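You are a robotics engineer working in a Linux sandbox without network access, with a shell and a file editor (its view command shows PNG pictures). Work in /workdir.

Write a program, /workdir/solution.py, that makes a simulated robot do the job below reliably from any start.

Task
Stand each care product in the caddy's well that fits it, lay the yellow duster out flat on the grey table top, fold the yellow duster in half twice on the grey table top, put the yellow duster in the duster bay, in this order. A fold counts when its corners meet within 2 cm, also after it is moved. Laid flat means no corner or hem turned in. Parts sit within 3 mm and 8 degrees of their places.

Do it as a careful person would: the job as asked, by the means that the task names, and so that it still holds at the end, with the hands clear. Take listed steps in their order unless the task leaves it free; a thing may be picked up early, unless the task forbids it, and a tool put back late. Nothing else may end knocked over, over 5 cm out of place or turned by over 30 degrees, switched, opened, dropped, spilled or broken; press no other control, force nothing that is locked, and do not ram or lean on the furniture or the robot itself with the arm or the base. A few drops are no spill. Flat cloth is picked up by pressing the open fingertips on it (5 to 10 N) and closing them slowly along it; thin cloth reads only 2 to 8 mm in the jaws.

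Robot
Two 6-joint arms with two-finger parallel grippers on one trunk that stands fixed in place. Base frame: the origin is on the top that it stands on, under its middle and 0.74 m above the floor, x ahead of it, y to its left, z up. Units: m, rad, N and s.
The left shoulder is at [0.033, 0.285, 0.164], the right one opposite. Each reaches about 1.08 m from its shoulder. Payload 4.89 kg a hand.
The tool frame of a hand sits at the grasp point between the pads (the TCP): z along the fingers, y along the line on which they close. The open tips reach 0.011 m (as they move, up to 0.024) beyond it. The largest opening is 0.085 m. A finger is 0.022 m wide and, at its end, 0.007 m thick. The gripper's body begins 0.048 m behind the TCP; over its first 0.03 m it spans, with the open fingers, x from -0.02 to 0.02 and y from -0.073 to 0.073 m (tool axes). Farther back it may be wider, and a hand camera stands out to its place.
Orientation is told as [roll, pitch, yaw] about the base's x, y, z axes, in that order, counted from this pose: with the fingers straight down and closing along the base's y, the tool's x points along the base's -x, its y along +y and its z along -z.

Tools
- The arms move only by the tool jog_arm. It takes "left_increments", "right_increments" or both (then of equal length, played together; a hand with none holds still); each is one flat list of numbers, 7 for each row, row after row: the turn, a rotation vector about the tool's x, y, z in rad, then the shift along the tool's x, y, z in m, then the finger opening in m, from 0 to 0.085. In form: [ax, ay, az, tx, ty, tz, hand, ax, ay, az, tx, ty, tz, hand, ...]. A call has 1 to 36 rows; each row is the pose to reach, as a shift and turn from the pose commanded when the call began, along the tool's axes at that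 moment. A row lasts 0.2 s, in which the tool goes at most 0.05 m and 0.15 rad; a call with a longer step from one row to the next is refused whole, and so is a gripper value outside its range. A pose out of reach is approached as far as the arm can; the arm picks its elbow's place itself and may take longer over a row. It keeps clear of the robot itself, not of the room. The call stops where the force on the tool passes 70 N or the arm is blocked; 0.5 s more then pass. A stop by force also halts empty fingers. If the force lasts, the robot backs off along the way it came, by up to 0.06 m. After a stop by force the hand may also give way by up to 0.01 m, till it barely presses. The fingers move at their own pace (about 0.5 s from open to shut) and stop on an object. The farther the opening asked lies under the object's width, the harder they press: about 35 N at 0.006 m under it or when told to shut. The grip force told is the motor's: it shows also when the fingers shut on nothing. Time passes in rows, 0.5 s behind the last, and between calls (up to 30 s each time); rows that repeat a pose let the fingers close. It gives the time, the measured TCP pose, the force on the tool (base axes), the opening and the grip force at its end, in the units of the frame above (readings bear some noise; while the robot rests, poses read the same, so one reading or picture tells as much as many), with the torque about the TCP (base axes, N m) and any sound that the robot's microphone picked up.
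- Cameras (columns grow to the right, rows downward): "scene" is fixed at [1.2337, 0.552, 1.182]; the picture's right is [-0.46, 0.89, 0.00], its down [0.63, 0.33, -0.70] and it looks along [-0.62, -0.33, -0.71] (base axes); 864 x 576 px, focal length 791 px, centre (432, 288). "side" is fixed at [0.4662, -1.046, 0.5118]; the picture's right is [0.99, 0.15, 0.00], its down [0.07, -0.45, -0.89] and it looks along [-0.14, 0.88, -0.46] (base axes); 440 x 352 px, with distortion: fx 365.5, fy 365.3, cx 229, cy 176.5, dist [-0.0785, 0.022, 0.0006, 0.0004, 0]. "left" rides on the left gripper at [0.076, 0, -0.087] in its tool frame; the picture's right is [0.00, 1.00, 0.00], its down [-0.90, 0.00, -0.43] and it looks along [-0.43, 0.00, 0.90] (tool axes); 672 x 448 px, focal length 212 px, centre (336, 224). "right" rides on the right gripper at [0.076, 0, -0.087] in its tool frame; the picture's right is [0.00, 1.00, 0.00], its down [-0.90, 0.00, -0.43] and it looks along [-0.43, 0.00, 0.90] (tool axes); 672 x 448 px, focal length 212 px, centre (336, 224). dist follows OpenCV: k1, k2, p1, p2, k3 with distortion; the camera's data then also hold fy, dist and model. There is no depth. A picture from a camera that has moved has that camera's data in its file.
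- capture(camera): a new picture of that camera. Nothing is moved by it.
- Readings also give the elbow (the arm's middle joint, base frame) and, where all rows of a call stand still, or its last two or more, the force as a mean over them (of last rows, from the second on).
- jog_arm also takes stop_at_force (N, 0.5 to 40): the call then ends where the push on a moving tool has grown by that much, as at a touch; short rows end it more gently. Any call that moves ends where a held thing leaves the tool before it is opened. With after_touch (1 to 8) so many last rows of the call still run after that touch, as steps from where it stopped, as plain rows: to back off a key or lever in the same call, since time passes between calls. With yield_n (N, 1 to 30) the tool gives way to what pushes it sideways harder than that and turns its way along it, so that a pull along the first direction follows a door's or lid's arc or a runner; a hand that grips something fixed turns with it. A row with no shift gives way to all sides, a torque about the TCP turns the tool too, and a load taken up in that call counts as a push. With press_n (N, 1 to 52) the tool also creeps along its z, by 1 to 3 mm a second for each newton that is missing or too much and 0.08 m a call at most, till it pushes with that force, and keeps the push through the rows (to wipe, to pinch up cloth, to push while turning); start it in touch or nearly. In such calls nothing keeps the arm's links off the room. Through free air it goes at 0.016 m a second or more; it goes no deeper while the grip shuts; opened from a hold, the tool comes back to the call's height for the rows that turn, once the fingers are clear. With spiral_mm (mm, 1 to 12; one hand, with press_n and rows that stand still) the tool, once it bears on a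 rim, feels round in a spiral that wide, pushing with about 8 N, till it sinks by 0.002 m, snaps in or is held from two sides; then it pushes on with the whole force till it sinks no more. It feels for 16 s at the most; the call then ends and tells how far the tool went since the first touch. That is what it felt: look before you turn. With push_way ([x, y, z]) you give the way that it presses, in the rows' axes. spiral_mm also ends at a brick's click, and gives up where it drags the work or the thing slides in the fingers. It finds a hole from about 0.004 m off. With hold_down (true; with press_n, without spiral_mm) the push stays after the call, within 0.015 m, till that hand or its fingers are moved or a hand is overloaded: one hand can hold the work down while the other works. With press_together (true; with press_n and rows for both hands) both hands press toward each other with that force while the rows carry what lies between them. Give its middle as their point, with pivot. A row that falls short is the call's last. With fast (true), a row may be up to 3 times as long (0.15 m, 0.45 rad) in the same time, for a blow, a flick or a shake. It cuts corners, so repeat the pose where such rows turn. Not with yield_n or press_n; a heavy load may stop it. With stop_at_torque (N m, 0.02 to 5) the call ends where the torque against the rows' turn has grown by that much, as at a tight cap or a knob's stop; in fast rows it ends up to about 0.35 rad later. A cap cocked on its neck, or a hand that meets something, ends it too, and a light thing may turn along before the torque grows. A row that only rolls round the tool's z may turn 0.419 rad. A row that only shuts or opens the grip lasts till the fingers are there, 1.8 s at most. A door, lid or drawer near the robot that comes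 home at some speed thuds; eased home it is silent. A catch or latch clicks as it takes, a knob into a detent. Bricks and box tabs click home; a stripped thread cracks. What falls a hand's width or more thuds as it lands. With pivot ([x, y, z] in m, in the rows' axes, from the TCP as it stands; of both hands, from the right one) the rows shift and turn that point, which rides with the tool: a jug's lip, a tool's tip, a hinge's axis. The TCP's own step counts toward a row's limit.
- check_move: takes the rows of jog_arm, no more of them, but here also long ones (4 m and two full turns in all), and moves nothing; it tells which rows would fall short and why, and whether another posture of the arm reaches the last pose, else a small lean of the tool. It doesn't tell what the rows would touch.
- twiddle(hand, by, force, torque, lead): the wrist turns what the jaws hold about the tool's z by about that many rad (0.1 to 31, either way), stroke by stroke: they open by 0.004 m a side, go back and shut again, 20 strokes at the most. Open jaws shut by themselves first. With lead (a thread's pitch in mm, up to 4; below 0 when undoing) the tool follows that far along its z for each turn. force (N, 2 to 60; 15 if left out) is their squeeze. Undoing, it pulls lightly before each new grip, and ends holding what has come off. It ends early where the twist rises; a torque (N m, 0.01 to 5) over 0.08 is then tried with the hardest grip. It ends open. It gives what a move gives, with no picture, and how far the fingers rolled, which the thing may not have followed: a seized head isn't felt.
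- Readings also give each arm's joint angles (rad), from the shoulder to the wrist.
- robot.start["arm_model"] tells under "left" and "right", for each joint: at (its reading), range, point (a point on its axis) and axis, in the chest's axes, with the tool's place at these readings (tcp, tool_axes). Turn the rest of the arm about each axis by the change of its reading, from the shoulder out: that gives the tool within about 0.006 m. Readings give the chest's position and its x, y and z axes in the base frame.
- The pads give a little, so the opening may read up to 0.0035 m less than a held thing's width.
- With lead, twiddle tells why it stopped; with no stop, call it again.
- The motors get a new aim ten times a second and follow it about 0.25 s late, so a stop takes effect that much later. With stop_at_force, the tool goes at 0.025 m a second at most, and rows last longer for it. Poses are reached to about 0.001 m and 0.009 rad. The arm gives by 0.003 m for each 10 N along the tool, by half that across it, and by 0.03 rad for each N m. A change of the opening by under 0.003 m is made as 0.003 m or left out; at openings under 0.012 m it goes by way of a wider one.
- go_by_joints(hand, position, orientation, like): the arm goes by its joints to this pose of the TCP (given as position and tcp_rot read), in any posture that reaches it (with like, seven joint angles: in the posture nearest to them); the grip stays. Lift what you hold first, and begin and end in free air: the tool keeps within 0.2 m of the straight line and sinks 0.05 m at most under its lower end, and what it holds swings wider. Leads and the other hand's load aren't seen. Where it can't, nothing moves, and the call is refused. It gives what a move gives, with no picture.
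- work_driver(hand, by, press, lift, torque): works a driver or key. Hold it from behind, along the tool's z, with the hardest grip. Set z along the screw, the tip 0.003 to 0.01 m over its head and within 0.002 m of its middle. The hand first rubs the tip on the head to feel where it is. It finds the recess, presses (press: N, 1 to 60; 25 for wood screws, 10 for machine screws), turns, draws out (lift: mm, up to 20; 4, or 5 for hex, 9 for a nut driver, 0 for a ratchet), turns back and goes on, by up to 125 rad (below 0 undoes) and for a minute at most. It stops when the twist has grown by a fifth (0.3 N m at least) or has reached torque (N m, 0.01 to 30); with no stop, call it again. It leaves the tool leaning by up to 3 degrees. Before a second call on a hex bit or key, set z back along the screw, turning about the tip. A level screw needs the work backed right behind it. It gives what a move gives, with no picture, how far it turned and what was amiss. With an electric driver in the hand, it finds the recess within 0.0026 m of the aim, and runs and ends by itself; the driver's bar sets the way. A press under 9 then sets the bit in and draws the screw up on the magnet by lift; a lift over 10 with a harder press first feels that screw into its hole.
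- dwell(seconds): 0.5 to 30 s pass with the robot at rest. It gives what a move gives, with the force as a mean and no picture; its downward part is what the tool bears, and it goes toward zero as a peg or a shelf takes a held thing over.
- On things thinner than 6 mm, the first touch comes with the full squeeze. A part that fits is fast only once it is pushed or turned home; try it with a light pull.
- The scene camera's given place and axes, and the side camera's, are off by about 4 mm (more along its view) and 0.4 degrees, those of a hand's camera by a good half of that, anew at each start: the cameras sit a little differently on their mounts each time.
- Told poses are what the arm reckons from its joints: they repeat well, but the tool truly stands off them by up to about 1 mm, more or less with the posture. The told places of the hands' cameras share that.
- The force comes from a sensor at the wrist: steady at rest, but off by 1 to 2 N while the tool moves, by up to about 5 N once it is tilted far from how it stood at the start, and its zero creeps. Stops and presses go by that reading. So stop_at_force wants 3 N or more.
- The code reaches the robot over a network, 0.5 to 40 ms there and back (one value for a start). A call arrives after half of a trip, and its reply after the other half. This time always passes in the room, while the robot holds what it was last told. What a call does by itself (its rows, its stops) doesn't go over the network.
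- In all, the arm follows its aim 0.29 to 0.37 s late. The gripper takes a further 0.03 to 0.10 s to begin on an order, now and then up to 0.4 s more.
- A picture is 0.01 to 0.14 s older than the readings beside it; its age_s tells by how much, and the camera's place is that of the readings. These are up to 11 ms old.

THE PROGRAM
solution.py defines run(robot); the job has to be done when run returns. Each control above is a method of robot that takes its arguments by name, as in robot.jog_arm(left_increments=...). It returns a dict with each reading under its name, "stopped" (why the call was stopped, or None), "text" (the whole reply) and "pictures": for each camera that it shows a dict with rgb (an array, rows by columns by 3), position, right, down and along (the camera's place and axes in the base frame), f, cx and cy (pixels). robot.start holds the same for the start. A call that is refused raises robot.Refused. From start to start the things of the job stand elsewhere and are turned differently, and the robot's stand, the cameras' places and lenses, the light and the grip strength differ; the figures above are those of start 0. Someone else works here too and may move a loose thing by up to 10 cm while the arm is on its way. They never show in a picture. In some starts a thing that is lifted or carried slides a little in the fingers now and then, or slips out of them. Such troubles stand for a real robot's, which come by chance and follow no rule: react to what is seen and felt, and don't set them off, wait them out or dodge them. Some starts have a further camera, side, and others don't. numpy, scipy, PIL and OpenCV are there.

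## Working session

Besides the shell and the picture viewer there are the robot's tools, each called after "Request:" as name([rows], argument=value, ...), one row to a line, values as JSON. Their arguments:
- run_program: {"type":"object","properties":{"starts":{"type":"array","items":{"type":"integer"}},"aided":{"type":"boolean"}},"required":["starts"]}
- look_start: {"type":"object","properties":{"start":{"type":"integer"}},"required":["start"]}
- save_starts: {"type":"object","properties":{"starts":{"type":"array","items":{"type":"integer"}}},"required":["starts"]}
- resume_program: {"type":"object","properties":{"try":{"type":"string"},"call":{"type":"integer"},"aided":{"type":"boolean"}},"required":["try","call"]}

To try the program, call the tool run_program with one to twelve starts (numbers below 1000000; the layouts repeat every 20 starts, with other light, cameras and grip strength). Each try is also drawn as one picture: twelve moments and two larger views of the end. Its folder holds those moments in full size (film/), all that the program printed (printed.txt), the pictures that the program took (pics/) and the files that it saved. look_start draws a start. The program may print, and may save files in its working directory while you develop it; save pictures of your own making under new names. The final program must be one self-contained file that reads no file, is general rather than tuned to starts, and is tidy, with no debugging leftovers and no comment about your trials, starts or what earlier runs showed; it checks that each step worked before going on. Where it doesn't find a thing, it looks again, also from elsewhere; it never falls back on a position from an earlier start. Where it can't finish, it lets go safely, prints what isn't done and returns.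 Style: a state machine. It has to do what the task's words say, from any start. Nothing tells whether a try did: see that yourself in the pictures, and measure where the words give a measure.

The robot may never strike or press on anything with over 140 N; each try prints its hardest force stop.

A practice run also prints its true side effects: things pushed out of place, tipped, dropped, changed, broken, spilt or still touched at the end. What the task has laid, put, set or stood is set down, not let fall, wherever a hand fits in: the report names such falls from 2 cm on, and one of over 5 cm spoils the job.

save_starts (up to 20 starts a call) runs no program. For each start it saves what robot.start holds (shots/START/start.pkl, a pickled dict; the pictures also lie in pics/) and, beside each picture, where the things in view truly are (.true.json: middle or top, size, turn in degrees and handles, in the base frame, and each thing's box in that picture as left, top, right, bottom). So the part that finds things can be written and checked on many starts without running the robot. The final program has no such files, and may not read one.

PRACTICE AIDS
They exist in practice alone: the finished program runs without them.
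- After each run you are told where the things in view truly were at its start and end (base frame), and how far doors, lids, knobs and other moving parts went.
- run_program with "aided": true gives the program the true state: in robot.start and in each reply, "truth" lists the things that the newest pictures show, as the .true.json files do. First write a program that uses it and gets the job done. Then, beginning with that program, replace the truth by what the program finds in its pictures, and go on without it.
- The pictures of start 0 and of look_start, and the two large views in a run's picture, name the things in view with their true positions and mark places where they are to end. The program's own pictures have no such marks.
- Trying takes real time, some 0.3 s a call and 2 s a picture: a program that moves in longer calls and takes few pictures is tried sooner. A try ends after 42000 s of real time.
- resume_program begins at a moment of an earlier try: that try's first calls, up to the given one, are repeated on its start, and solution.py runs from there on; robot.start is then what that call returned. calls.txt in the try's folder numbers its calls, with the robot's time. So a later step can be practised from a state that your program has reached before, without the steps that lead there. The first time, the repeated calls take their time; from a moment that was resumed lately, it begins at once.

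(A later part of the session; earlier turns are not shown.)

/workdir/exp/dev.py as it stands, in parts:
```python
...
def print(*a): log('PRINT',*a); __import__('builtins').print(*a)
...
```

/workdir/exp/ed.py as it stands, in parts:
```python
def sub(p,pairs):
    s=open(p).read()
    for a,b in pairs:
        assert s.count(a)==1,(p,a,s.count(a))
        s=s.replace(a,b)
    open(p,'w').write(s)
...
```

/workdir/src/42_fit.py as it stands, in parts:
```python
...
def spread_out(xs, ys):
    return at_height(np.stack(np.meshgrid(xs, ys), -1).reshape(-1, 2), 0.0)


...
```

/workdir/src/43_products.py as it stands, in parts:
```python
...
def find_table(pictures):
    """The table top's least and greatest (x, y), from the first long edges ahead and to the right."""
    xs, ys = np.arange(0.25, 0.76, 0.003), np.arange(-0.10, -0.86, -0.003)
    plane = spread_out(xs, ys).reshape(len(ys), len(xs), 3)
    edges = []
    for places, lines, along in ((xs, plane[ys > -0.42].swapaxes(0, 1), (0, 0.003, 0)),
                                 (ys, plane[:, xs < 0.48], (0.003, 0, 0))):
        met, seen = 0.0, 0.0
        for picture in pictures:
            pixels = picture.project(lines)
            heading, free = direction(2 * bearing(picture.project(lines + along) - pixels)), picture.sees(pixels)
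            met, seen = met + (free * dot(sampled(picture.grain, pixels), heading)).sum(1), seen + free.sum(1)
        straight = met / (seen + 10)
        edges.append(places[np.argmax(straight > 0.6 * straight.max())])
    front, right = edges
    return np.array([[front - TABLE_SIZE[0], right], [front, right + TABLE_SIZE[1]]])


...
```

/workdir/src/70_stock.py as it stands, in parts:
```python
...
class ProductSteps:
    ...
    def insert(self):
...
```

```bash
cd /workdir; python3 - <<'E'
import sys; sys.path.insert(0,'exp')
from ed import *
print(open('exp/ed.py').read())
E
cat exp/dev.py; grep -n "STATE SLIDE" -B3 -A14 runs/083_start22/log.txt | cut -c1-330 | head -60
```

```text
def sub(p,pairs):
    s=open(p).read()
    for a,b in pairs:
        assert s.count(a)==1,(p,a,s.count(a))
        s=s.replace(a,b)
    open(p,'w').write(s)
def between(p,a,b,new):
    s=open(p).read(); i=s.index(a); j=s.index(b,i); open(p,'w').write(s[:i]+new+s[j:])



# ======== development wrapper
import pickle, os, re, traceback
LOGF=open('log.txt','a'); TRUTH={}; D=dict(n=0,state='start',tag='',t=0.0,calls=0)
START=int((re.findall(r'start(\d+)',os.getcwd()) or [0])[-1])
def fmt(x):
    if isinstance(x,(np.ndarray,float,np.floating)): return str(np.round(x,4).tolist())
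    if isinstance(x,Product): return '%s@%s y%.2f t%.2f'%(x.kind.name,fmt(x.origin),x.yaw,x.tilt)
    if isinstance(x,Kind): return x.name
    if isinstance(x,(list,tuple)): return '['+', '.join(map(fmt,x))+']'
    return str(x)
def log(*a): LOGF.write('[%.1f c%d] '%(D['t'],D['calls'])+' '.join(map(fmt,a))+'\n'); LOGF.flush()
def print(*a): log('PRINT',*a); __import__('builtins').print(*a)
NAMES={'beeswax tin':'beeswax tin','paint pot':'touch-up paint pot','filler stick':'wax filler stick','scratch pen':'scratch pen','glue bottle':'glue bottle','oil bottle':'oak oil bottle','wax brush':'wax brush'}
_call=Hands.call
def call(H,name,**a):
    r=_call(H,name,**a); D['t']=H.reading['time']; D['calls']+=1
    for t in r.get('truth') or []: TRUTH[t['name']]=t
    if name=='capture':
        cam=a['camera']; p=dict(r['pictures'][cam]); D['n']+=1; tag=(D['state']+('_'+D['tag'] if D['tag'] else '')).replace(' ','_')
        arms=joined(*(whole(H.arm[h].body(H.pose(h),min(max(H.width(h),0),OPEN))) for h in HANDS))
        p.update(cam=cam,tag=tag,truth=dict(TRUTH),poses={h:H.pose(h) for h in HANDS},widths={h:H.width(h) for h in HANDS},time=D['t'],arms=arms,mount=JOB.scene.mounts.get(cam),marks=None)
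        p['png']=cv2.imencode('.png',p.pop('rgb')[:,:,::-1])[1]
        pickle.dump(p,open('cap_%03d_%s.pkl'%(D['n'],tag),'wb')); log('  cap',D['n'],cam,tag)
    elif name=='jog_arm':
        hs=[h for h in HANDS if h+'_increments' in a]; o={k:v for k,v in a.items() if 'increments' not in k}
        log('  jog',len(a[hs[0]+'_increments'])//7,o or '',r['stopped'] or '',*[x for h in hs for x in (h[0],H.pose(h),'w',float(H.width(h)),'F',np.round(H.reading[h+'_wrist_force'],1))])
    return r
Hands.call=call
def snap(cam,tag):
    D['tag']=tag; JOB.hands.call('capture',camera=cam); D['tag']=''
def traced_fn(owner,name,show):
    f=getattr(owner,name) if owner else globals()[name]
    def g(*a,**k):
        t=time.process_time(); r=f(*a,**k); s=show(r,*a)
        if s is not None: log(' ',name,'%.1fs'%(time.process_time()-t),*s)
        return r
    setattr(owner,name,g) if owner else globals().__setitem__(name,g)
def truth_of(kind):
    t=TRUTH.get(NAMES[kind.name]); return t and (t['centre'],t['foot_top_z'],t['tilt'])
traced_fn(Scene,'note',lambda r,s,p:(p,'true',truth_of(p.kind)))
traced_fn(Scene,'forget',lambda r,s,k:None)
traced_fn(Scene,'find',lambda r,s,*a:(a[1:],'missing',s.missing))
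traced_fn(Scene,'refit_caddy',lambda r,s,*a:(r,s.caddy.origin,s.caddy.yaw))
traced_fn(None,'calibrate',lambda r,*a:(r[0].origin,r[1]*1000,r[2]))
traced_fn(None,'find_table',lambda r,*a:(r,))
traced_fn(None,'fit_held',lambda r,*a:(r[0],r[1],'true',truth_of(r[1].kind)))
traced_fn(None,'plan_transfer',lambda r,*a:(a[1].kind,r and (r.cost,r.hand,r.lean,r.pick,r.place)))
traced_fn(ProductSteps,'locate',lambda r,s,p,*a:(p,'->',r))
traced_fn(Scene,'review',lambda r,s,*a:('missing',s.missing) if s.missing else None)
traced_fn(None,'best_plan',lambda r,*a:(r and [(h,p.place,p.inward,p.lean,q[2],q[-1]) for h,(p,q) in r.items()],))
traced_fn(Scene,'measure_front',lambda r,s:(float(s.table[1,0]),))
traced_fn(DusterSteps,'changed',lambda r,*a:(float(r),))
traced_fn(DusterSteps,'draw_taut',lambda r,s:(list(r.values()),) if len(r)>0 else None)
traced_fn(DusterSteps,'lies_flat',lambda r,*a:(r,))
def show_outline(o,*a):
    d=TRUTH.get('yellow duster',{})
    if not o: return (None,)
    c=np.array(d.get('own_corners',np.zeros((4,3))))
    return ('area %.3f cut %.2f'%(o.area/SIDE**2,o.cut),'sides',(o.sides*1000).round(),'dent',round(o.dent*1000),'corners',[(k.place.round(3),round(math.degrees(k.angle))) for k in o.corners],'TRUE',d.get('lies_open'),d.get('top_z'),c,'pairs',(np.sort(norm(c[:,None]-c)[np.triu_indices(4,1)])*1000).round())
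traced_fn(DusterSteps,'find',show_outline)
traced_fn(DusterSteps,'next_to_unfold',lambda r,s,*a:(r.name,[float(h[0]) for h in s.hems()[:3]]))
_fw=DusterSteps.folded_well
def true_gap(folds):
    c=corners(); d=np.sort(norm(c[:,None]-c)[np.triu_indices(4,1)]); return 0 if not folds else d[1] if folds==1 else d[-1]
def folded_well(s,o):
    r=_fw(s,o); c=corners(); gap=true_gap(s.folds)
    log('FOLDED?',s.folds,r,'gap',round(gap*1000),'sides',(o.sides*1000).round(),'dent',round(o.dent*1000),'top',TRUTH['yellow duster'].get('top_z'),(c*1000).round().astype(int).tolist())
    return gap<.045 if os.path.exists('/workdir/exp/TRUST_TRUTH') else r
DusterSteps.folded_well=folded_well
_step=Job.step
def step(job,state):
    D['state']=state.name.lower(); log('STATE',state.name)
    if job.duster.folds is not None: D['was_flat']=True
    if os.path.exists('/workdir/exp/CAP') and (state is State.HANG and D.get('was_flat') or job.duster.folds is None and D['t']>float(open('/workdir/exp/CAP').read())):
        log('CAPPED'); return State.FINISH
    try: return _step(job,state)
    except Exception:
        log('CRASH',traceback.format_exc()); D['crashes']=D.get('crashes',0)+1
        if D['crashes']>3: return State.FINISH
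        return State.RECOVER_PRODUCT if state in job.product_steps else State.RECOVER_DUSTER
Job.step=step
def corners(): return np.array(TRUTH['yellow duster']['own_corners'])
def report(s,tag,c0=None):
    c=corners()
    log('RESULT',D['state'],s.folds,tag,'w',[round(s.hands.width(h)*1000,1) for h in s.plan or ()],((c-(0 if c0 is None else c0))*1000).round().astype(int).tolist())
_lay=DusterSteps.lay; _sweep=DusterSteps.sweep; _withdraw=DusterSteps.withdraw
traced_fn(DusterSteps,'aim_fold',lambda r,s,t:('shifts',[v*1000 for v in r.values()],'lengths',s.lengths*1000,'tips',(t*1000).round(),'true',(corners()*1000).round()))
traced_fn(None,'landings',lambda r,h,c,l:('holds',(h*1000).round(),'corners',(c*1000).round(),'->',(r*1000).round()))
def sweep(s):
    c0=corners(); _sweep(s)
    if D['state'] in ('fold','stow'):
        snap(list(s.plan)[-1],'pinched'); report(s,'pinched',c0)
def lay(s,*a):
    _lay(s,*a)
    if D['state'] in ('fold','stow'):
        snap(list(s.plan)[-1],'laid'); report(s,'laid')
DusterSteps.lay=lay; DusterSteps.sweep=sweep
def run(robot):
    global JOB
    for t in robot.start.get('truth') or []: TRUTH[t['name']]=t
    JOB=Job(robot); JOB.run(); D['state']='end'; snap('scene','')
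328-[310.0 c175]   find 0.4s area 1.044 cut 0.00 sides [323.0, 325.0, 329.0, 325.0] dent 4 corners [[[0.24, -0.19], 88], [[0.567, -0.191], 89], [[0.566, 0.139], 86], [[0.238, 0.131], 90]] TRUE 1.0 0.006 [[0.24, -0.188, 0.001], [0.239, 0.134, 0.001], [0.566, 0.137, 0.002], [0.566, -0.189, 0.005]] pairs [322.0, 326.0, 326.0, 327.0
329-[310.0 c175]   lies_flat 0.0s True
330-[310.0 c175]   measure_front 0.0s 0.601
331:[310.0 c175] STATE SLIDE
332-[310.0 c175]   best_plan 0.0s [[right, [0.5277, -0.1336], [0.0132, -0.9999], 0.0, [0.5277, -0.1336, 0.0244, 0.0132, 0.0, 0.0], [0.582, -0.105, 0.0244, -0.0, 0.0, 0.0]], [left, [0.525, 0.0764], [0.0132, -0.9999], 0.0, [0.525, 0.0764, 0.0244, 0.0132, 0.0, 0.0], [0.582, 0.105, 0.0244, -0.0, 0.0, 0.0]]]
333-[313.8 c176]   jog 12   l [0.5242, 0.0775, 0.0941, 0.016, -0.002, 0.0] w 0.0803 F [-0.5, -0.3, 1.2] r [0.5282, -0.1352, 0.0935, 0.007, 0.0, -0.005] w 0.08 F [0.4, -0.5, 0.0]
334-[313.8 c177]   cap 55 right slide
335-[313.8 c177]   changed 0.0s 0.0
336-[315.5 c178]   jog 4   l [0.5251, 0.0775, 0.017, 0.016, -0.002, -0.002] w 0.0803 F [0.2, -1.3, 1.5] r [0.5276, -0.135, 0.0154, 0.009, 0.0, -0.005] w 0.08 F [0.3, -0.2, -0.1]
337-[319.0 c179]   jog 14 {'press_n': 7.0}  l [0.5815, 0.1049, 0.0141, -0.004, -0.005, -0.004] w 0.0812 F [-2.3, -1.9, 7.5] r [0.5821, -0.1065, 0.0137, -0.0, -0.003, -0.002] w 0.0809 F [-2.1, -1.3, 7.3]
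338-[320.2 c180]   jog 3  stopped in row 3 (left hand): the held thing left the tool; the commanded pose is now the measured one l [0.5809, 0.1059, 0.0788, -0.002, -0.005, 0.0] w 0.0803 F [-0.6, -0.4, 0.3] r [0.582, -0.1061, 0.0783, -0.0, -0.003, 0.002] w 0.08 F [0.3, -0.2, -0.2]
339-[321.0 c181]   jog 1   l [0.5816, 0.1049, 0.0918, -0.002, -0.004, 0.0] w 0.0803 F [-0.6, -0.5, 0.3] r [0.5817, -0.1062, 0.0916, 0.0, -0.002, 0.002] w 0.08 F [0.6, -0.6, -0.2]
340-[321.0 c181] STATE INSPECT
341-[324.1 c182]   jog 12   l [0.4989, 0.5009, 0.3997, -0.002, -0.007, -0.003] w 0.0853 F [-0.8, -0.6, 0.4] r [0.4655, -0.0008, 0.3874, -0.0, -0.003, 0.002] w 0.0853 F [0.0, -0.3, -0.4]
342-[324.1 c183]   cap 56 right inspect
343-[324.1 c183]   find 0.4s area 1.009 cut 0.00 sides [325.0, 314.0, 325.0, 315.0] dent 2 corners [[[0.295, -0.162], 90], [[0.618, -0.163], 77], [[0.611, 0.167], 80], [[0.295, 0.162], 87]] TRUE 0.99 0.005 [[0.294, -0.16, 0.001], [0.295, 0.164, 0.001], [0.615, 0.162, -0.013], [0.62, -0.161, -0.005]] pairs [320.0, 323.0, 324.0, 3
344-[324.1 c183] FOLDED? 0 True gap 0 sides [325.0, 314.0, 325.0, 315.0] dent 2 top 0.005 [[294, -160, 1], [295, 164, 1], [615, 162, -13], [620, -161, -5]]
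345:[324.1 c183] STATE SLIDE
346-[324.1 c183]   best_plan 0.0s [[right, [0.571, -0.106], [0.0034, -1.0], 0.0, [0.571, -0.106, 0.0244, 0.0034, 0.0, 0.0], [0.582, -0.105, 0.0244, -0.0, 0.0, 0.0]], [left, [0.5703, 0.104], [0.0034, -1.0], 0.0, [0.5703, 0.104, 0.0244, 0.0034, 0.0, 0.0], [0.582, 0.105, 0.0244, -0.0, 0.0, 0.0]]]
347-[328.6 c184]   jog 12   l [0.57, 0.1041, 0.0941, -0.002, -0.004, 0.0] w 0.0803 F [-0.4, -0.6, 0.8] r [0.5707, -0.106, 0.0944, 0.0, -0.002, 0.002] w 0.08 F [-0.2, -0.2, 0.0]
348-[328.6 c185]   cap 57 right slide
349-[328.6 c185]   changed 0.0s 0.0
350-[330.4 c186]   jog 4   l [0.5707, 0.104, 0.016, -0.002, -0.004, 0.0] w 0.0803 F [-0.9, -1.0, 0.4] r [0.5708, -0.1054, 0.0169, -0.0, -0.002, 0.002] w 0.08 F [0.1, -0.3, -0.9]
351-[333.2 c187]   jog 11 {'press_n': 7.0}  l [0.5827, 0.1046, 0.0142, -0.002, -0.005, 0.002] w 0.0812 F [-2.2, -0.7, 7.6] r [0.5822, -0.1042, 0.0135, 0.0, -0.004, -0.001] w 0.0812 F [-2.4, -1.3, 9.2]
352-[334.6 c188]   jog 3   l [0.5818, 0.1053, 0.0916, -0.002, -0.004, 0.0] w 0.0803 F [-0.6, -0.9, 0.8] r [0.5808, -0.1051, 0.0902, -0.0, -0.002, 0.002] w 0.08 F [-0.2, -0.3, -1.0]
353-[334.6 c188] STATE INSPECT
354-[337.7 c189]   jog 12   l [0.4981, 0.5007, 0.399, -0.002, -0.005, -0.004] w 0.0853 F [-0.6, -0.7, 0.8] r [0.4654, -0.001, 0.3862, 0.0, -0.004, 0.002] w 0.0853 F [-0.2, -0.2, -0.5]
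355-[337.7 c190]   cap 58 right inspect
356-[337.7 c190]   find 0.4s area 0.954 cut 0.00 sides [325.0, 296.0, 324.0, 301.0] dent 3 corners [[[0.306, -0.161], 89], [[0.605, -0.16], 93], [[0.608, 0.166], 82], [[0.306, 0.164], 86]] TRUE 0.94 0.005 [[0.305, -0.158, 0.001], [0.307, 0.166, 0.001], [0.607, 0.163, -0.03], [0.613, -0.158, -0.029]] pairs [302.0, 309.0, 321.0, 3
357-[337.7 c190] FOLDED? 0 True gap 0 sides [325.0, 296.0, 324.0, 301.0] dent 3 top 0.005 [[305, -158, 1], [307, 166, 1], [607, 163, -30], [613, -158, -29]]
358:[337.7 c190] STATE SLIDE
359-[337.7 c190]   best_plan 0.0s [[right, [0.5644, -0.1053], [-0.0114, -0.9999], 0.0, [0.5644, -0.1053, 0.0244, -0.0114, 0.0, 0.0], [0.582, -0.105, 0.0244, -0.0, 0.0, 0.0]], [left, [0.5668, 0.1047], [-0.0114, -0.9999], 0.0, [0.5668, 0.1047, 0.0244, -0.0114, 0.0, 0.0], [0.582, 0.105, 0.0244, 0.0, 0.0, 0.0]]]
360-[341.5 c191]   jog 12   l [0.5657, 0.1047, 0.0939, -0.01, -0.007, -0.002] w 0.0803 F [-0.9, -0.3, 1.1] r [0.5636, -0.1063, 0.0927, -0.007, -0.002, 0.002] w 0.08 F [0.5, -0.7, -0.6]
361-[341.5 c192]   cap 59 right slide
362-[341.5 c192]   changed 0.0s 0.0
363-[343.2 c193]   jog 4   l [0.5663, 0.1047, 0.0159, -0.01, -0.007, -0.003] w 0.0803 F [-0.6, -0.4, 1.1] r [0.5637, -0.1059, 0.0152, -0.007, -0.002, 0.002] w 0.08 F [0.6, -0.9, -0.1]
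364-[346.1 c194]   jog 11 {'press_n': 7.0}  l [0.5814, 0.1055, 0.014, 0.0, -0.007, 0.002] w 0.0812 F [-2.4, -0.9, 7.7] r [0.581, -0.1052, 0.0136, -0.0, -0.003, -0.004] w 0.0809 F [-2.2, -0.4, 7.0]
365-[347.1 c195]   jog 3  stopped in row 3 (right hand): the held thing left the tool; the commanded pose is now the measured one l [0.5811, 0.1053, 0.0797, -0.0, -0.009, 0.0] w 0.0803 F [-0.4, -0.9, 0.1] r [0.5806, -0.105, 0.0781, 0.0, -0.003, -0.002] w 0.08 F [0.5, -0.3, -1.0]
366-[348.0 c196]   jog 1   l [0.5812, 0.1053, 0.0916, -0.0, -0.007, 0.002] w 0.0803 F [-0.6, -0.7, 0.5] r [0.5804, -0.1049, 0.0914, 0.0, -0.003, -0.002] w 0.08 F [0.2, -0.6, -1.1]
367-[348.0 c196] STATE INSPECT
368-[351.2 c197]   jog 12   l [0.4974, 0.5001, 0.4001, 0.0, -0.007, 0.0] w 0.0853 F [-0.5, -1.1, 0.9] r [0.4646, 0.0004, 0.3872, 0.0, -0.003, -0.002] w 0.0853 F [0.4, -0.7, -1.0]
369-[351.2 c198]   cap 60 right inspect
370-[351.2 c198]   find 0.5s area 0.899 cut 0.00 sides [324.0, 278.0, 324.0, 284.0] dent 3 corners [[[0.324, -0.162], 90], [[0.607, -0.16], 88], [[0.605, 0.166], 83], [[0.32, 0.162], 87]] TRUE 0.88 0.005 [[0.323, -0.16, 0.001], [0.321, 0.164, 0.001], [0.608, 0.164, -0.045], [0.605, -0.156, -0.048]] pairs [286.0, 291.0, 320.0, 32
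371-[351.2 c198] FOLDED? 0 False gap 0 sides [324.0, 278.0, 324.0, 284.0] dent 3 top 0.005 [[323, -160, 1], [321, 164, 1], [608, 164, -45], [605, -156, -48]]
372:[351.2 c198] STATE SLIDE
373-[351.2 c198]   best_plan 0.0s [[right, [0.5636, -0.1042], [-0.0049, -1.0], 0.0, [0.5636, -0.1042, 0.0244, -0.0049, 0.0, 0.0], [0.582, -0.105, 0.0244, 0.0, 0.0, 0.0]], [left, [0.5646, 0.1058], [-0.0049, -1.0], 0.0, [0.5646, 0.1058, 0.0244, -0.0049, 0.0, 0.0], [0.582, 0.105, 0.0244, -0.0, 0.0, 0.0]]]
374-[355.0 c199]   jog 12   l [0.5639, 0.1053, 0.0937, -0.002, -0.005, 0.004] w 0.0803 F [-0.7, -0.4, 1.0] r [0.5634, -0.1046, 0.0947, -0.0, -0.002, -0.002] w 0.08 F [0.2, -0.6, -0.5]
375-[355.0 c200]   cap 61 right slide
376-[355.0 c200]   changed 0.0s 0.0
377-[356.8 c201]   jog 4   l [0.5653, 0.106, 0.0161, -0.002, -0.007, 0.002] w 0.0803 F [-0.7, -0.1, 1.1] r [0.564, -0.1044, 0.0164, -0.0, -0.002, -0.002] w 0.08 F [0.4, -0.5, -0.9]
378-[359.6 c202]   jog 11 {'press_n': 7.0}  l [0.5823, 0.1045, 0.0141, -0.0, -0.007, 0.003] w 0.0812 F [-3.0, -0.4, 7.9] r [0.5822, -0.1047, 0.0138, 0.0, -0.003, -0.002] w 0.0809 F [-1.7, 0.0, 6.6]
379-[360.9 c203]   jog 3   l [0.5819, 0.105, 0.0915, -0.002, -0.007, 0.002] w 0.0803 F [-0.9, -0.8, 0.5] r [0.5813, -0.1047, 0.0902, 0.0, -0.003, -0.002] w 0.08 F [0.5, -0.7, -1.1]
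380-[360.9 c203] STATE INSPECT
381-[364.8 c204]   jog 12   l [0.497, 0.5, 0.3985, -0.002, -0.007, 0.002] w 0.0853 F [-0.5, -0.6, 0.4] r [0.4653, -0.0011, 0.3854, -0.0, -0.003, -0.002] w 0.0853 F [0.2, -0.5, -0.1]
382-[364.8 c205]   cap 62 right inspect
383-[364.8 c205]   find 0.4s area 0.842 cut 0.00 sides [323.0, 261.0, 323.0, 267.0] dent 3 corners [[[0.34, -0.162], 88], [[0.607, -0.16], 87], [[0.605, 0.165], 85], [[0.337, 0.16], 89]] TRUE 0.82 0.005 [[0.34, -0.161, 0.001], [0.338, 0.163, 0.001], [0.602, 0.164, -0.063], [0.602, -0.157, -0.064]] pairs [270.0, 272.0, 321.0, 324
384-[364.8 c205] FOLDED? 0 False gap 0 sides [323.0, 261.0, 323.0, 267.0] dent 3 top 0.005 [[340, -161, 1], [338, 163, 1], [602, 164, -63], [602, -157, -64]]
385:[364.8 c205] STATE SLIDE
386-[364.8 c205]   best_plan 0.0s [[right, [0.5639, -0.105], [-0.0019, -1.0], 0.0, [0.5639, -0.105, 0.0244, -0.0019, 0.0, 0.0], [0.582, -0.105, 0.0244, -0.0, 0.0, 0.0]], [left, [0.5643, 0.105], [-0.0019, -1.0], 0.0, [0.5643, 0.105, 0.0244, -0.0019, 0.0, 0.0], [0.582, 0.105, 0.0244, 0.0, 0.0, 0.0]]]
387-[368.5 c206]   jog 12   l [0.5639, 0.1052, 0.0935, -0.002, -0.005, 0.004] w 0.0803 F [-0.3, -0.7, 1.2] r [0.5643, -0.1066, 0.0925, 0.0, -0.002, -0.002] w 0.08 F [0.6, -0.6, -0.6]
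```

```bash
cd /workdir; python3 - <<'E'
import sys; sys.path.insert(0,'exp')
from ed import *
sub('src/43_products.py',[('''    """The table top's least and greatest (x, y), from the first long edges ahead and to the right."""
    xs, ys = np.arange(0.25, 0.76, 0.003), np.arange(-0.10, -0.86, -0.003)
    plane = spread_out(xs, ys).reshape(len(ys), len(xs), 3)
    edges = []
    for places, lines, along in ((xs, plane[ys > -0.42].swapaxes(0, 1), (0, 0.003, 0)),
                                 (ys, plane[:, xs < 0.48], (0.003, 0, 0))):
''','''    """The table top's least and greatest (x, y), from the first long edges ahead and beyond the right arm's foot."""
    xs, ys = np.arange(0.25, 0.76, 0.003), np.arange(-0.10, -0.86, -0.003)
    plane = spread_out(xs, ys).reshape(len(ys), len(xs), 3)
    ahead, beyond = xs > 0.45, ys < -0.46
    edges = []
    for places, lines, along in ((xs[ahead], plane[ys > -0.42][:, ahead].swapaxes(0, 1), (0, 0.003, 0)),
                                 (ys[beyond], plane[beyond][:, xs < 0.48], (0.003, 0, 0))):
''')])
E
grep -n "c22[0-9]\]\|c23[0-4]\]" runs/083_start23/log.txt | cut -c1-420; echo; grep -n "c26[5-9]\]\|c27[0-9]\]\|c28[0-9]\]" runs/083_start36/log.txt | cut -c1-420
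```

```text
405:[419.9 c220]   cap 63 right inspect
406:[419.9 c220]   find 0.4s area 1.034 cut 0.00 sides [321.0, 328.0, 324.0, 321.0] dent 5 corners [[[0.297, -0.166], 91], [[0.624, -0.166], 84], [[0.615, 0.166], 74], [[0.297, 0.154], 94]] TRUE 1.0 0.009 [[0.621, -0.163, -0.001], [0.298, -0.163, 0.009], [0.297, 0.156, 0.003], [0.62, 0.161, 0.002]] pairs [319.0, 323.0, 323.0, 324.0, 455.0, 457.0]
407:[419.9 c220] FOLDED? 0 True gap 0 sides [321.0, 328.0, 324.0, 321.0] dent 5 top 0.009 [[621, -163, -1], [298, -163, 9], [297, 156, 3], [620, 161, 2]]
408:[419.9 c220] STATE FOLD
409:[419.9 c220]   landings 0.0s holds [[606.0, -143.0], [606.0, 142.0]] corners [[296.0, -166.0], [297.0, 154.0]] -> [[319.0, -144.0], [315.0, 133.0]]
410:[419.9 c220]   best_plan 0.0s [[right, [0.6055, -0.1429], [-0.9998, -0.0182], 0.1, [0.6238, -0.145, 0.023, 1.5138, -0.0659, 0.8525], [0.3084, -0.1509, 0.0349, 1.6461, -0.09, -0.452]], [left, [0.6055, 0.1425], [-0.9998, -0.0182], -0.1, [0.6237, 0.1453, 0.023, 1.6642, 0.0659, 0.8525], [0.3044, 0.1393, 0.0349, 1.5589, 0.09, -0.452]]]
411:[424.1 c221]   jog 14   l [0.6559, 0.1458, 0.0551, 1.663, 0.063, 0.85] w 0.0783 F [0.9, -1.0, -0.1] r [0.6565, -0.1445, 0.055, 1.515, -0.07, 0.852] w 0.078 F [1.1, 1.3, -1.4]
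412:[424.1 c222]   cap 64 right fold
413:[424.1 c222]   changed 0.0s 0.1389
414:[425.8 c223]   jog 3   l [0.5911, 0.1437, -0.0016, 1.663, 0.066, 0.85] w 0.0783 F [1.1, -1.4, 0.7] r [0.5916, -0.1445, -0.0018, 1.515, -0.068, 0.853] w 0.078 F [1.8, 1.7, -1.9]
415:[427.8 c224]   jog 14  stopped in row 8 (left hand): the force on the tool passed its limit at 76 N (the readings are from after the stop); the commanded pose is now the measured one l [0.6031, 0.145, -0.0011, 1.67, 0.071, 0.909] w 0.0471 F [0.8, -2.1, -1.3] r [0.6176, -0.1454, 0.0194, 1.515, -0.068, 0.851] w 0.0204 F [1.6, 1.3, -1.4]
416:[427.8 c224] PRINT fold: the fingers have met the table's edge
417:[427.8 c224] STATE RECOVER_DUSTER
418:[429.1 c225]   jog 1   l [0.6017, 0.1443, -0.0026, 1.67, 0.066, 0.901] w 0.0783 F [0.9, -1.6, -0.9] r [0.6176, -0.1452, 0.0197, 1.515, -0.068, 0.85] w 0.078 F [1.5, 1.5, -1.7]
419:[430.6 c226]   jog 4   l [0.6004, 0.1441, 0.1387, 1.67, 0.066, 0.897] w 0.0783 F [1.6, -2.1, -0.5]
420:[431.9 c227]   jog 3   r [0.6169, -0.1455, 0.1408, 1.515, -0.068, 0.847] w 0.078 F [1.6, 1.7, -1.8]
421:[431.9 c227] STATE INSPECT
422:[435.7 c228]   jog 15   l [0.4965, 0.4991, 0.3986, 0.0, -0.013, 0.002] w 0.0852 F [0.7, -0.8, 0.4] r [0.4618, -0.0046, 0.3881, 0.002, 0.0, 0.002] w 0.0852 F [0.9, -0.1, -0.8]
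423:[435.7 c229]   cap 65 right inspect
424:[435.7 c229]   find 0.4s area 1.025 cut 0.00 sides [324.0, 327.0, 324.0, 315.0] dent 6 corners [[[0.298, -0.165], 93], [[0.623, -0.167], 84], [[0.617, 0.161], 75], [[0.301, 0.157], 94]] TRUE 1.0 0.009 [[0.62, -0.163, 0.0], [0.299, -0.162, 0.009], [0.3, 0.158, 0.003], [0.623, 0.16, -0.003]] pairs [320.0, 321.0, 323.0, 323.0, 453.0, 457.0]
425:[435.7 c229] FOLDED? 0 True gap 0 sides [324.0, 327.0, 324.0, 315.0] dent 6 top 0.009 [[620, -163, 0], [299, -162, 9], [300, 158, 3], [623, 160, -3]]
426:[435.7 c229] STATE FOLD
427:[435.7 c229]   landings 0.0s holds [[606.0, -143.0], [606.0, 140.0]] corners [[297.0, -165.0], [301.0, 157.0]] -> [[320.0, -143.0], [323.0, 136.0]]
428:[435.7 c229]   best_plan 0.0s [[right, [0.6055, -0.1431], [-1.0, -0.0078], 0.1, [0.6238, -0.1454, 0.023, 1.5034, -0.0659, 0.8525], [0.3098, -0.1477, 0.0349, 1.6128, -0.09, -0.452]], [left, [0.6055, 0.1401], [-1.0, -0.0078], -0.1, [0.6237, 0.1427, 0.023, 1.6539, 0.0659, 0.8525], [0.3125, 0.1403, 0.0349, 1.5256, 0.09, -0.452]]]
429:[440.1 c230]   jog 14   l [0.6543, 0.1423, 0.0532, 1.648, 0.063, 0.846] w 0.0783 F [1.3, -1.6, -0.4] r [0.6558, -0.1454, 0.0547, 1.508, -0.068, 0.85] w 0.078 F [1.0, 1.3, -1.5]
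430:[440.1 c231]   cap 66 right fold
431:[440.1 c231]   changed 0.0s 0.1528
432:[441.7 c232]   jog 3   l [0.5904, 0.1412, -0.0035, 1.648, 0.065, 0.846] w 0.0783 F [1.5, -1.9, -0.1] r [0.5916, -0.1443, -0.0016, 1.508, -0.068, 0.85] w 0.078 F [1.9, 1.2, -1.6]
433:[445.7 c233]   jog 14   l [0.6225, 0.1424, 0.0215, 1.647, 0.065, 0.843] w 0.0015 F [0.7, -1.7, -0.6] r [0.6234, -0.1452, 0.023, 1.508, -0.066, 0.845] w 0.0015 F [0.8, 0.5, -2.0]
434:[445.7 c234]   cap 67 left fold_pinched
435:[445.7 c234] RESULT fold 0 pinched w [1.5, 1.5] [[-5, 0, 16], [0, 0, 0], [0, 0, 0], [-7, 0, 19]]

513:[505.8 c265]   jog 4   l [0.5002, 0.5007, 0.3999, 0.005, -0.005, -0.006] w 0.0851 F [-0.7, -0.5, -0.1] r [0.5646, 0.0208, 0.2297, 0.01, -0.004, 0.002] w 0.0847 F [0.0, 0.9, 0.2]
514:[505.8 c266]   cap 86 right inspect
515:[505.8 c266]   find 0.4s area 0.276 cut 0.00 sides [168.0, 165.0, 168.0, 165.0] dent 8 corners [[[0.458, -0.06], 92], [[0.621, -0.065], 90], [[0.621, 0.11], 82], [[0.456, 0.102], 88]] TRUE 0.26 0.023 [[0.455, 0.102, 0.001], [0.461, 0.095, 0.008], [0.456, 0.089, 0.01], [0.455, 0.096, 0.003]] pairs [6.0, 8.0, 8.0, 10.0, 12.0, 16.0]
516:[505.8 c266] FOLDED? 2 True gap 16 sides [168.0, 165.0, 168.0, 165.0] dent 8 top 0.023 [[455, 102, 1], [461, 95, 8], [456, 89, 10], [455, 96, 3]]
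517:[505.8 c266] STATE STOW
518:[505.8 c266]   best_plan 0.1s [[left, [0.6055, 0.0208], [-1.0, 0.0093], -0.35, [0.6248, 0.029, 0.0229, -1.3124, -0.2283, -0.8809], [0.431, 0.5042, 0.0406, 0.1996, -0.3337, -0.3181]]]
519:[510.8 c267]   jog 14   l [0.7006, 0.0293, 0.0761, -1.304, -0.234, -0.876] w 0.0564 F [-2.9, -0.4, -1.0] r [0.5017, -0.5008, 0.4002, 0.01, -0.004, 0.0] w 0.0847 F [-0.4, 1.0, 1.1]
520:[510.8 c268]   cap 87 left stow
521:[510.8 c268]   changed 0.0s 0.1111
522:[513.2 c269]   jog 3   l [0.6413, 0.0272, 0.0231, -1.304, -0.234, -0.876] w 0.0564 F [-3.0, -0.5, -1.3]
523:[517.3 c270]   jog 18  stopped in row 17 (left hand): the held thing left the tool; the commanded pose is now the measured one l [0.63, 0.0287, 0.0251, -1.304, -0.234, -0.876] w 0.0008 F [-2.6, -0.7, -1.0]
524:[517.3 c270] PRINT stow: the fingers have met the table's edge
525:[517.3 c270] STATE RECOVER_DUSTER
526:[518.6 c271]   jog 1   l [0.6301, 0.0286, 0.0256, -1.304, -0.234, -0.874] w 0.0568 F [-2.6, -0.8, -1.0]
527:[519.8 c272]   jog 3   l [0.6293, 0.0293, 0.141, -1.304, -0.233, -0.873] w 0.0568 F [-3.7, -0.9, -2.0]
528:[519.8 c272] STATE INSPECT
529:[523.9 c273]   jog 13   l [0.4931, 0.5001, 0.3975, 0.009, -0.007, -0.002] w 0.0851 F [-0.3, -1.1, -0.5] r [0.564, 0.018, 0.2303, 0.01, -0.002, 0.002] w 0.0847 F [0.1, 0.6, 0.6]
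530:[523.9 c274]   cap 88 right inspect
531:[523.9 c274]   find 0.4s area 0.271 cut 0.00 sides [163.0, 164.0, 169.0, 163.0] dent 4 corners [[[0.456, -0.061], 93], [[0.619, -0.064], 93], [[0.622, 0.108], 81], [[0.456, 0.102], 87]] TRUE 0.25 0.026 [[0.455, 0.102, 0.001], [0.464, 0.095, 0.007], [0.456, 0.089, 0.011], [0.455, 0.096, 0.003]] pairs [6.0, 10.0, 11.0, 11.0, 13.0, 16.0]
532:[523.9 c274] FOLDED? 2 True gap 16 sides [163.0, 164.0, 169.0, 163.0] dent 4 top 0.026 [[455, 102, 1], [464, 95, 7], [456, 89, 11], [455, 96, 3]]
533:[523.9 c274] STATE STOW
534:[523.9 c274]   best_plan 0.1s [[left, [0.6055, 0.0202], [-1.0, 0.0009], -0.35, [0.6247, 0.0286, 0.0229, -1.3041, -0.2283, -0.8809], [0.431, 0.5055, 0.0406, 0.1996, -0.3337, -0.3181]]]
535:[529.0 c275]   jog 14   l [0.7019, 0.0291, 0.0767, -1.293, -0.234, -0.876] w 0.0564 F [-3.3, -0.6, -1.3] r [0.5017, -0.5002, 0.4005, 0.01, -0.004, 0.0] w 0.0847 F [-0.1, 0.8, 0.8]
536:[529.0 c276]   cap 89 left stow
537:[529.0 c276]   changed 0.0s 0.104
538:[530.5 c277]   jog 3   l [0.6359, 0.0261, 0.0205, -1.293, -0.234, -0.876] w 0.0564 F [-2.8, -0.8, -1.3]
539:[544.6 c278]   jog 18   l [0.6256, 0.0276, 0.0225, -1.292, -0.234, -0.881] w 0.0029 F [-2.5, -0.7, 0.7]
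540:[544.6 c279]   cap 90 left stow_pinched
541:[544.6 c279] RESULT stow 2 pinched w [2.9] [[-2, 0, 0], [5, 1, -1], [-2, -1, 0], [-2, -1, 0]]
542:[547.1 c280]   jog 9   l [0.5838, 0.1, 0.0826, -0.672, -0.323, -0.461] w 0.0021 F [-0.5, -0.1, 0.6]
543:[553.6 c281]   jog 29   l [0.4266, 0.503, 0.0373, 0.216, -0.338, -0.328] w 0.0025 F [0.9, -2.3, 5.5]
544:[553.6 c282]   cap 91 left stow_laid
545:[553.6 c282] RESULT stow 2 laid w [2.5] [[366, 327, 19], [370, 355, 14], [382, 327, 24], [373, 327, 22]]
546:[555.2 c283]   jog 4   l [0.4266, 0.5029, 0.0361, 0.216, -0.338, -0.33] w 0.0203 F [1.4, -1.1, 2.0]
547:[556.5 c284]   jog 3   l [0.3961, 0.5223, 0.1081, 0.216, -0.338, -0.33] w 0.0203 F [0.8, -0.9, 1.3]
548:[556.5 c284] STATE INSPECT
549:[558.1 c285]   jog 4   l [0.4544, 0.4739, 0.2301, 0.01, -0.007, 0.0] w 0.0851 F [-0.4, -0.2, -0.3]
550:[558.1 c286]   cap 92 left inspect
551:[558.1 c286]   find 0.4s area 0.302 cut 0.00 sides [180.0, 162.0, 184.0, 163.0] dent 8 corners [[[0.521, 0.315], 12], [[0.528, 0.332], 86], [[0.519, 0.498], 96], [[0.354, 0.499], 90], [[0.339, 0.317], 22]] TRUE 0.27 0.032 [[0.366, 0.327, 0.019], [0.369, 0.355, 0.013], [0.382, 0.327, 0.024], [0.373, 0.327, 0.022]] pairs [8.0, 9.0, 17.0, 29.0, 30.0, 33.0]
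552:[558.1 c286] FOLDED? 2 False gap 33 sides [180.0, 162.0, 184.0, 163.0] dent 8 top 0.032 [[366, 327, 19], [369, 355, 13], [382, 327, 24], [373, 327, 22]]
553:[558.1 c286] STATE SLIDE
554:[558.1 c286]   best_plan 0.0s None
555:[558.1 c286] PRINT slide: the duster cannot be reached
556:[558.1 c286] STATE RECOVER_DUSTER
557:[558.1 c286] STATE INSPECT
558:[560.7 c287]   jog 2   l [0.467, 0.4094, 0.2303, 0.01, -0.009, -0.002] w 0.0851 F [-1.0, -0.6, -0.1] r [0.5017, -0.5003, 0.4004, 0.01, -0.004, 0.002] w 0.0847 F [0.3, 0.8, 0.7]
559:[560.7 c288]   cap 93 left inspect
560:[560.7 c288]   find 0.4s area 0.294 cut 0.00 sides [162.0, 184.0, 164.0, 177.0] dent 13 corners [[[0.338, 0.321], 24], [[0.491, 0.321], 8], [[0.528, 0.334], 89], [[0.52, 0.5], 95], [[0.351, 0.5], 90]] TRUE 0.27 0.032 [[0.366, 0.327, 0.019], [0.369, 0.355, 0.013], [0.382, 0.327, 0.024], [0.373, 0.327, 0.022]] pairs [8.0, 9.0, 17.0, 29.0, 30.0, 33.0]
561:[560.7 c288] FOLDED? 2 False gap 33 sides [162.0, 184.0, 164.0, 177.0] dent 13 top 0.032 [[366, 327, 19], [369, 355, 13], [382, 327, 24], [373, 327, 22]]
562:[560.7 c288] STATE SLIDE
563:[560.7 c288]   best_plan 0.0s None
564:[560.7 c288] PRINT slide: the duster cannot be reached
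565:[560.7 c288] STATE RECOVER_DUSTER
566:[560.7 c288] STATE INSPECT
567:[562.2 c289]   jog 1   l [0.4672, 0.4158, 0.2303, 0.01, -0.009, -0.002] w 0.0851 F [-0.2, -0.7, 0.0] r [0.5017, -0.5004, 0.4004, 0.01, -0.004, 0.002] w 0.0847 F [0.1, 1.0, 0.8]
```

```bash
cd /workdir; cat src/30_motion.py; grep -n "^26[7-9]\|^27[0-8]" runs/083_start36/calls.txt | cut -c1-300
```

```text
# ---------------------------------------------------------------- moving

ROWS_PER_CALL, ROW_SHIFT, ROW_TURN = 36, 0.045, 0.135
OWN_MARGIN, ARMS_MARGIN = 0.012, 0.02
GIVE_PER_NEWTON = 0.0003
PARKING = {"left": make_pose([[0.50, 0.50, 0.40]]),
           "right": make_pose([[0.50, -0.50, 0.40], [0.53, -0.42, 0.40], [0.56, -0.34, 0.40], [0.58, -0.26, 0.40]])}


def row_count(a, b, step=ROW_SHIFT):
    turn = Rotation.from_matrix(tool_axes(a).T @ tool_axes(b)).magnitude()
    turn = max(turn, norm(b[3:] - a[3:]))
    return max(1, math.ceil(norm(b[:3] - a[:3]) / step - 1e-6), math.ceil(turn / ROW_TURN))


def traced(poses, step=ROW_SHIFT):
    """All rows along straight lines through these poses, the first included."""
    lines = [np.linspace(a, b, row_count(a, b, step) + 1)[1:] for a, b in zip(poses, poses[1:])]
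    return np.concatenate([np.asarray(poses[:1], float)] + lines)


class Hands:
    """Drives the two hands and keeps track of what they were told."""

    def __init__(self, robot):
        self.robot = robot
        self.arm = {hand: Arm(robot.start, hand) for hand in HANDS}
        self.reading = dict(robot.start)
        self.aim = {hand: self.pose(hand) for hand in HANDS}
        self.opening = {hand: min(self.width(hand), OPEN) for hand in HANDS}
        self.parked = {hand: PARKING[hand][0] for hand in HANDS}
        self.load = dict.fromkeys(HANDS)
        self.out_of_reach = []

    def pose(self, hand):
        roll, pitch, yaw = self.reading[f"{hand}_tcp_rot"]
        return self.arm[hand].unwound(make_pose(self.reading[f"{hand}_position"], yaw, pitch, roll))

    def width(self, hand):
        return self.reading[f"{hand}_width"]

    def body(self, hand, pose=None):
        return self.arm[hand].body(self.aim[hand] if pose is None else pose, self.opening[hand])

    def call(self, name, **arguments):
        try:
            reply = getattr(self.robot, name)(**arguments)
        except self.robot.Refused as refusal:
            raise Trouble(f"{name} was refused: {refusal}") from refusal
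        self.reading.update(reply)
        return reply

    def increments(self, hand, poses, openings):
        axes = tool_axes(self.aim[hand])
        turns = Rotation.from_matrix(axes.T @ tool_axes(poses)).as_rotvec()
        shifts = (poses[:, :3] - self.aim[hand][:3]) @ axes
        return np.column_stack([turns, shifts, np.clip(openings, 0, OPEN)]).ravel().tolist()

    def play(self, rows, openings=None, **options):
        """Play rows of poses for one hand or both; tells why they stopped, or None."""
        count = len(next(iter(rows.values())))
        openings = {hand: np.broadcast_to((openings or {}).get(hand, self.opening[hand]), count)
                    for hand in rows}
        for first in range(0, count, ROWS_PER_CALL):
            part = slice(first, first + ROWS_PER_CALL)
            lists = {f"{hand}_increments": self.increments(hand, np.asarray(poses[part]), openings[hand][part])
                     for hand, poses in rows.items()}
            stopped = self.call("jog_arm", **lists, **options)["stopped"]
            for hand, poses in rows.items():
                self.aim[hand], self.opening[hand] = np.array(poses[part][-1]), float(openings[hand][part][-1])
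                self.follow(hand, 0.0 if stopped or "press_n" in options else 0.006)
                push = options.get("press_n", 0.0) * tool_axes(self.aim[hand]) @ options.get("push_way", UP)
                self.aim[hand][:3] += GIVE_PER_NEWTON * push
            if stopped:
                return stopped
        return None

    def follow(self, hand, tolerance):
        """Take the aim from the readings where the rows no longer tell it."""
        pose = self.pose(hand)
        if norm(pose[3:] - self.aim[hand][3:]) > 0.03:
            self.aim[hand] = pose
        elif norm(pose[:3] - self.aim[hand][:3]) >= tolerance:
            self.aim[hand][:3] = pose[:3]

    def rows_through(self, paths, step):
        """The rows that go through lists of poses, the hands in step."""
        paths = {hand: [self.aim[hand], *np.reshape(path, (-1, 6))] for hand, path in paths.items()}
        rows = {hand: [] for hand in paths}
        for leg in range(1, max(map(len, paths.values()))):
            ends = {hand: (path[min(leg, len(path)) - 1], path[min(leg, len(path) - 1)])
                    for hand, path in paths.items()}
            count = max(row_count(a, b, step) for a, b in ends.values())
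            for hand, (a, b) in ends.items():
                rows[hand] += list(np.linspace(a, b, count + 1)[1:])
        return rows

    def move(self, paths, step=ROW_SHIFT, openings=None, **options):
        return self.play(self.rows_through(paths, step), openings, **options)

    def go(self, paths, step=ROW_SHIFT, openings=None):
        """A move through free air, which has to arrive."""
        stopped = self.move(paths, step, openings)
        if stopped:
            raise Trouble(stopped)
        for hand, path in paths.items():
            goal = np.reshape(path, (-1, 6))[-1]
            if norm(self.pose(hand)[:3] - goal[:3]) > 0.012 or norm(self.pose(hand)[3:] - goal[3:]) > 0.06:
                self.out_of_reach.append((hand, goal))
                raise Trouble(f"the {hand} hand fell short")

    def grip(self, openings):
        return self.play({hand: [self.aim[hand]] for hand in openings}, openings)

    def open_to(self, openings):
        if any(abs(opening - self.opening[hand]) > 0.002 for hand, opening in openings.items()):
            self.grip(openings)

    def rise(self, height):
        """Draw each hand that is lower straight up to this height."""
        for hand in HANDS:
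            if self.aim[hand][2] < height - 0.005:
                self.move({hand: moved(self.aim[hand], z=height)})

    def reachable(self, hand, poses):
        """Which poses are not like one that this hand has fallen short of."""
        fine = np.ones(poses.shape[:-1], bool)
        for goal in (goal for tried, goal in self.out_of_reach if tried == hand):
            off = poses - goal
            fine &= (norm(off[..., :3]) > 0.04) | (np.abs(off[..., 3]) > 0.45) | (norm(off[..., 4:]) > 0.12)
        return fine

    def gap(self, hand, poses, opening, things, other=None):
        """The room that each pose leaves; below zero it must not be used."""
        body = self.arm[hand].body(poses, opening)
        balls = whole(body)
        gaps = [own_gap(body) - OWN_MARGIN, room_gap(balls, things),
                ball_gap(balls, whole(self.body(OTHER[hand], other))) - ARMS_MARGIN]
        if self.load[hand] is not None:
            gaps.append(room_gap(carried(self.load[hand], poses), things))
        return np.minimum.reduce(gaps)

    def route(self, hand, goal, things, lowest=0.0):
        """The shortest of a few simple ways to a pose that keeps clear, or None."""
        start, ways = self.aim[hand], [[goal]]
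        for z in (0.0, 0.16, 0.22, 0.32, 0.42):
            z = max(z, start[2], goal[2], lowest)
            first, last = moved(start, z=z), moved(goal, z=z)
            ways.append([first, last, goal])
            for x, share in itertools.product((0.36, 0.48), (0.15, 0.5, 0.85)):
                via = first + share * (last - first)
                via[0] = max(via[0], x)
                ways += [[via, goal], [first, via, last, goal]]
        ends = self.gap(hand, np.array([start, goal]), self.opening[hand], things)
        for way in sorted(ways, key=lambda way: len(traced([start] + way))):
            poses = traced([start] + way, 0.02)
            travelled = np.minimum(norm(poses[:, :2] - start[:2]), norm(poses[:, :2] - goal[:2]))
            needed = np.minimum(0.012, min(ends[0], max(ends[1], 0.0)) - 0.001 + 0.3 * travelled)
            if poses[travelled > 0.001, 2].min(initial=1.0) >= lowest - 1e-6:
                if (self.gap(hand, poses, self.opening[hand], things) >= needed).all():
                    return way
        return None

    def travel(self, hand, goal, things, opening=None, lowest=0.0):
        goal = self.arm[hand].unwound(goal)
        way = self.route(hand, goal, things, lowest)
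        if way is None:
            self.out_of_reach.append((hand, goal))
            raise Trouble(f"no clear way for the {hand} hand")
        self.go({hand: way}, openings=None if opening is None else {hand: opening})

    def choose_parking(self, things):
        for hand, poses in PARKING.items():
            gaps = room_gap(whole(self.body(hand, poses)), things)
            self.parked[hand] = poses[np.argmax(np.minimum(gaps, 0.015))]

    def arrange(self, goals, things, openings=None, lowest=0.0):
        """Bring the hands to these poses and park a hand that has none: together if that is clear, else in turn."""
        goals = {hand: self.arm[hand].unwound(goals.get(hand, self.parked[hand])) for hand in HANDS}
        openings = {hand: (openings or {}).get(hand, OPEN) for hand in HANDS}
        count = max(row_count(self.aim[hand], goals[hand], 0.02) for hand in HANDS)
        lines = {hand: np.linspace(self.aim[hand], goals[hand], count + 1) for hand in HANDS}
        gaps = [self.gap(hand, lines[hand], max(openings[hand], self.opening[hand]), things, lines[OTHER[hand]])
                for hand in HANDS]
        if np.min(gaps) > 0.008 and min(line[:, 2].min() for line in lines.values()) >= lowest:
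            self.go(goals, openings=openings)
            return
        self.open_to({hand: min(openings[hand], self.opening[hand]) for hand in HANDS})
        waiting = [hand for hand in HANDS if norm(self.aim[hand] - goals[hand]) > 0.005]
        if len(waiting) == 2 and all(self.route(hand, goals[hand], things, lowest) is None for hand in HANDS):
            for hand in sorted(HANDS, key=lambda hand: self.route(hand, self.parked[hand], things, lowest) is None):
                self.travel(hand, self.parked[hand], things, lowest=lowest)
        waiting.sort(key=lambda hand: (self.route(hand, goals[hand], things, lowest) is None, -goals[hand][2]))
        for hand in waiting:
            self.travel(hand, goals[hand], things, openings[hand], lowest)
        self.open_to(openings)


267:267 510.8 s jog_arm
268:268 511.1 s capture
269:269 513.2 s jog_arm
270:270 517.3 s jog_arm
271:271 518.6 s jog_arm
272:272 519.8 s jog_arm
273:273 523.9 s jog_arm
274:274 524.2 s capture
275:275 529.0 s jog_arm
276:276 529.2 s capture
277:277 530.5 s jog_arm
278:278 544.6 s jog_arm
```

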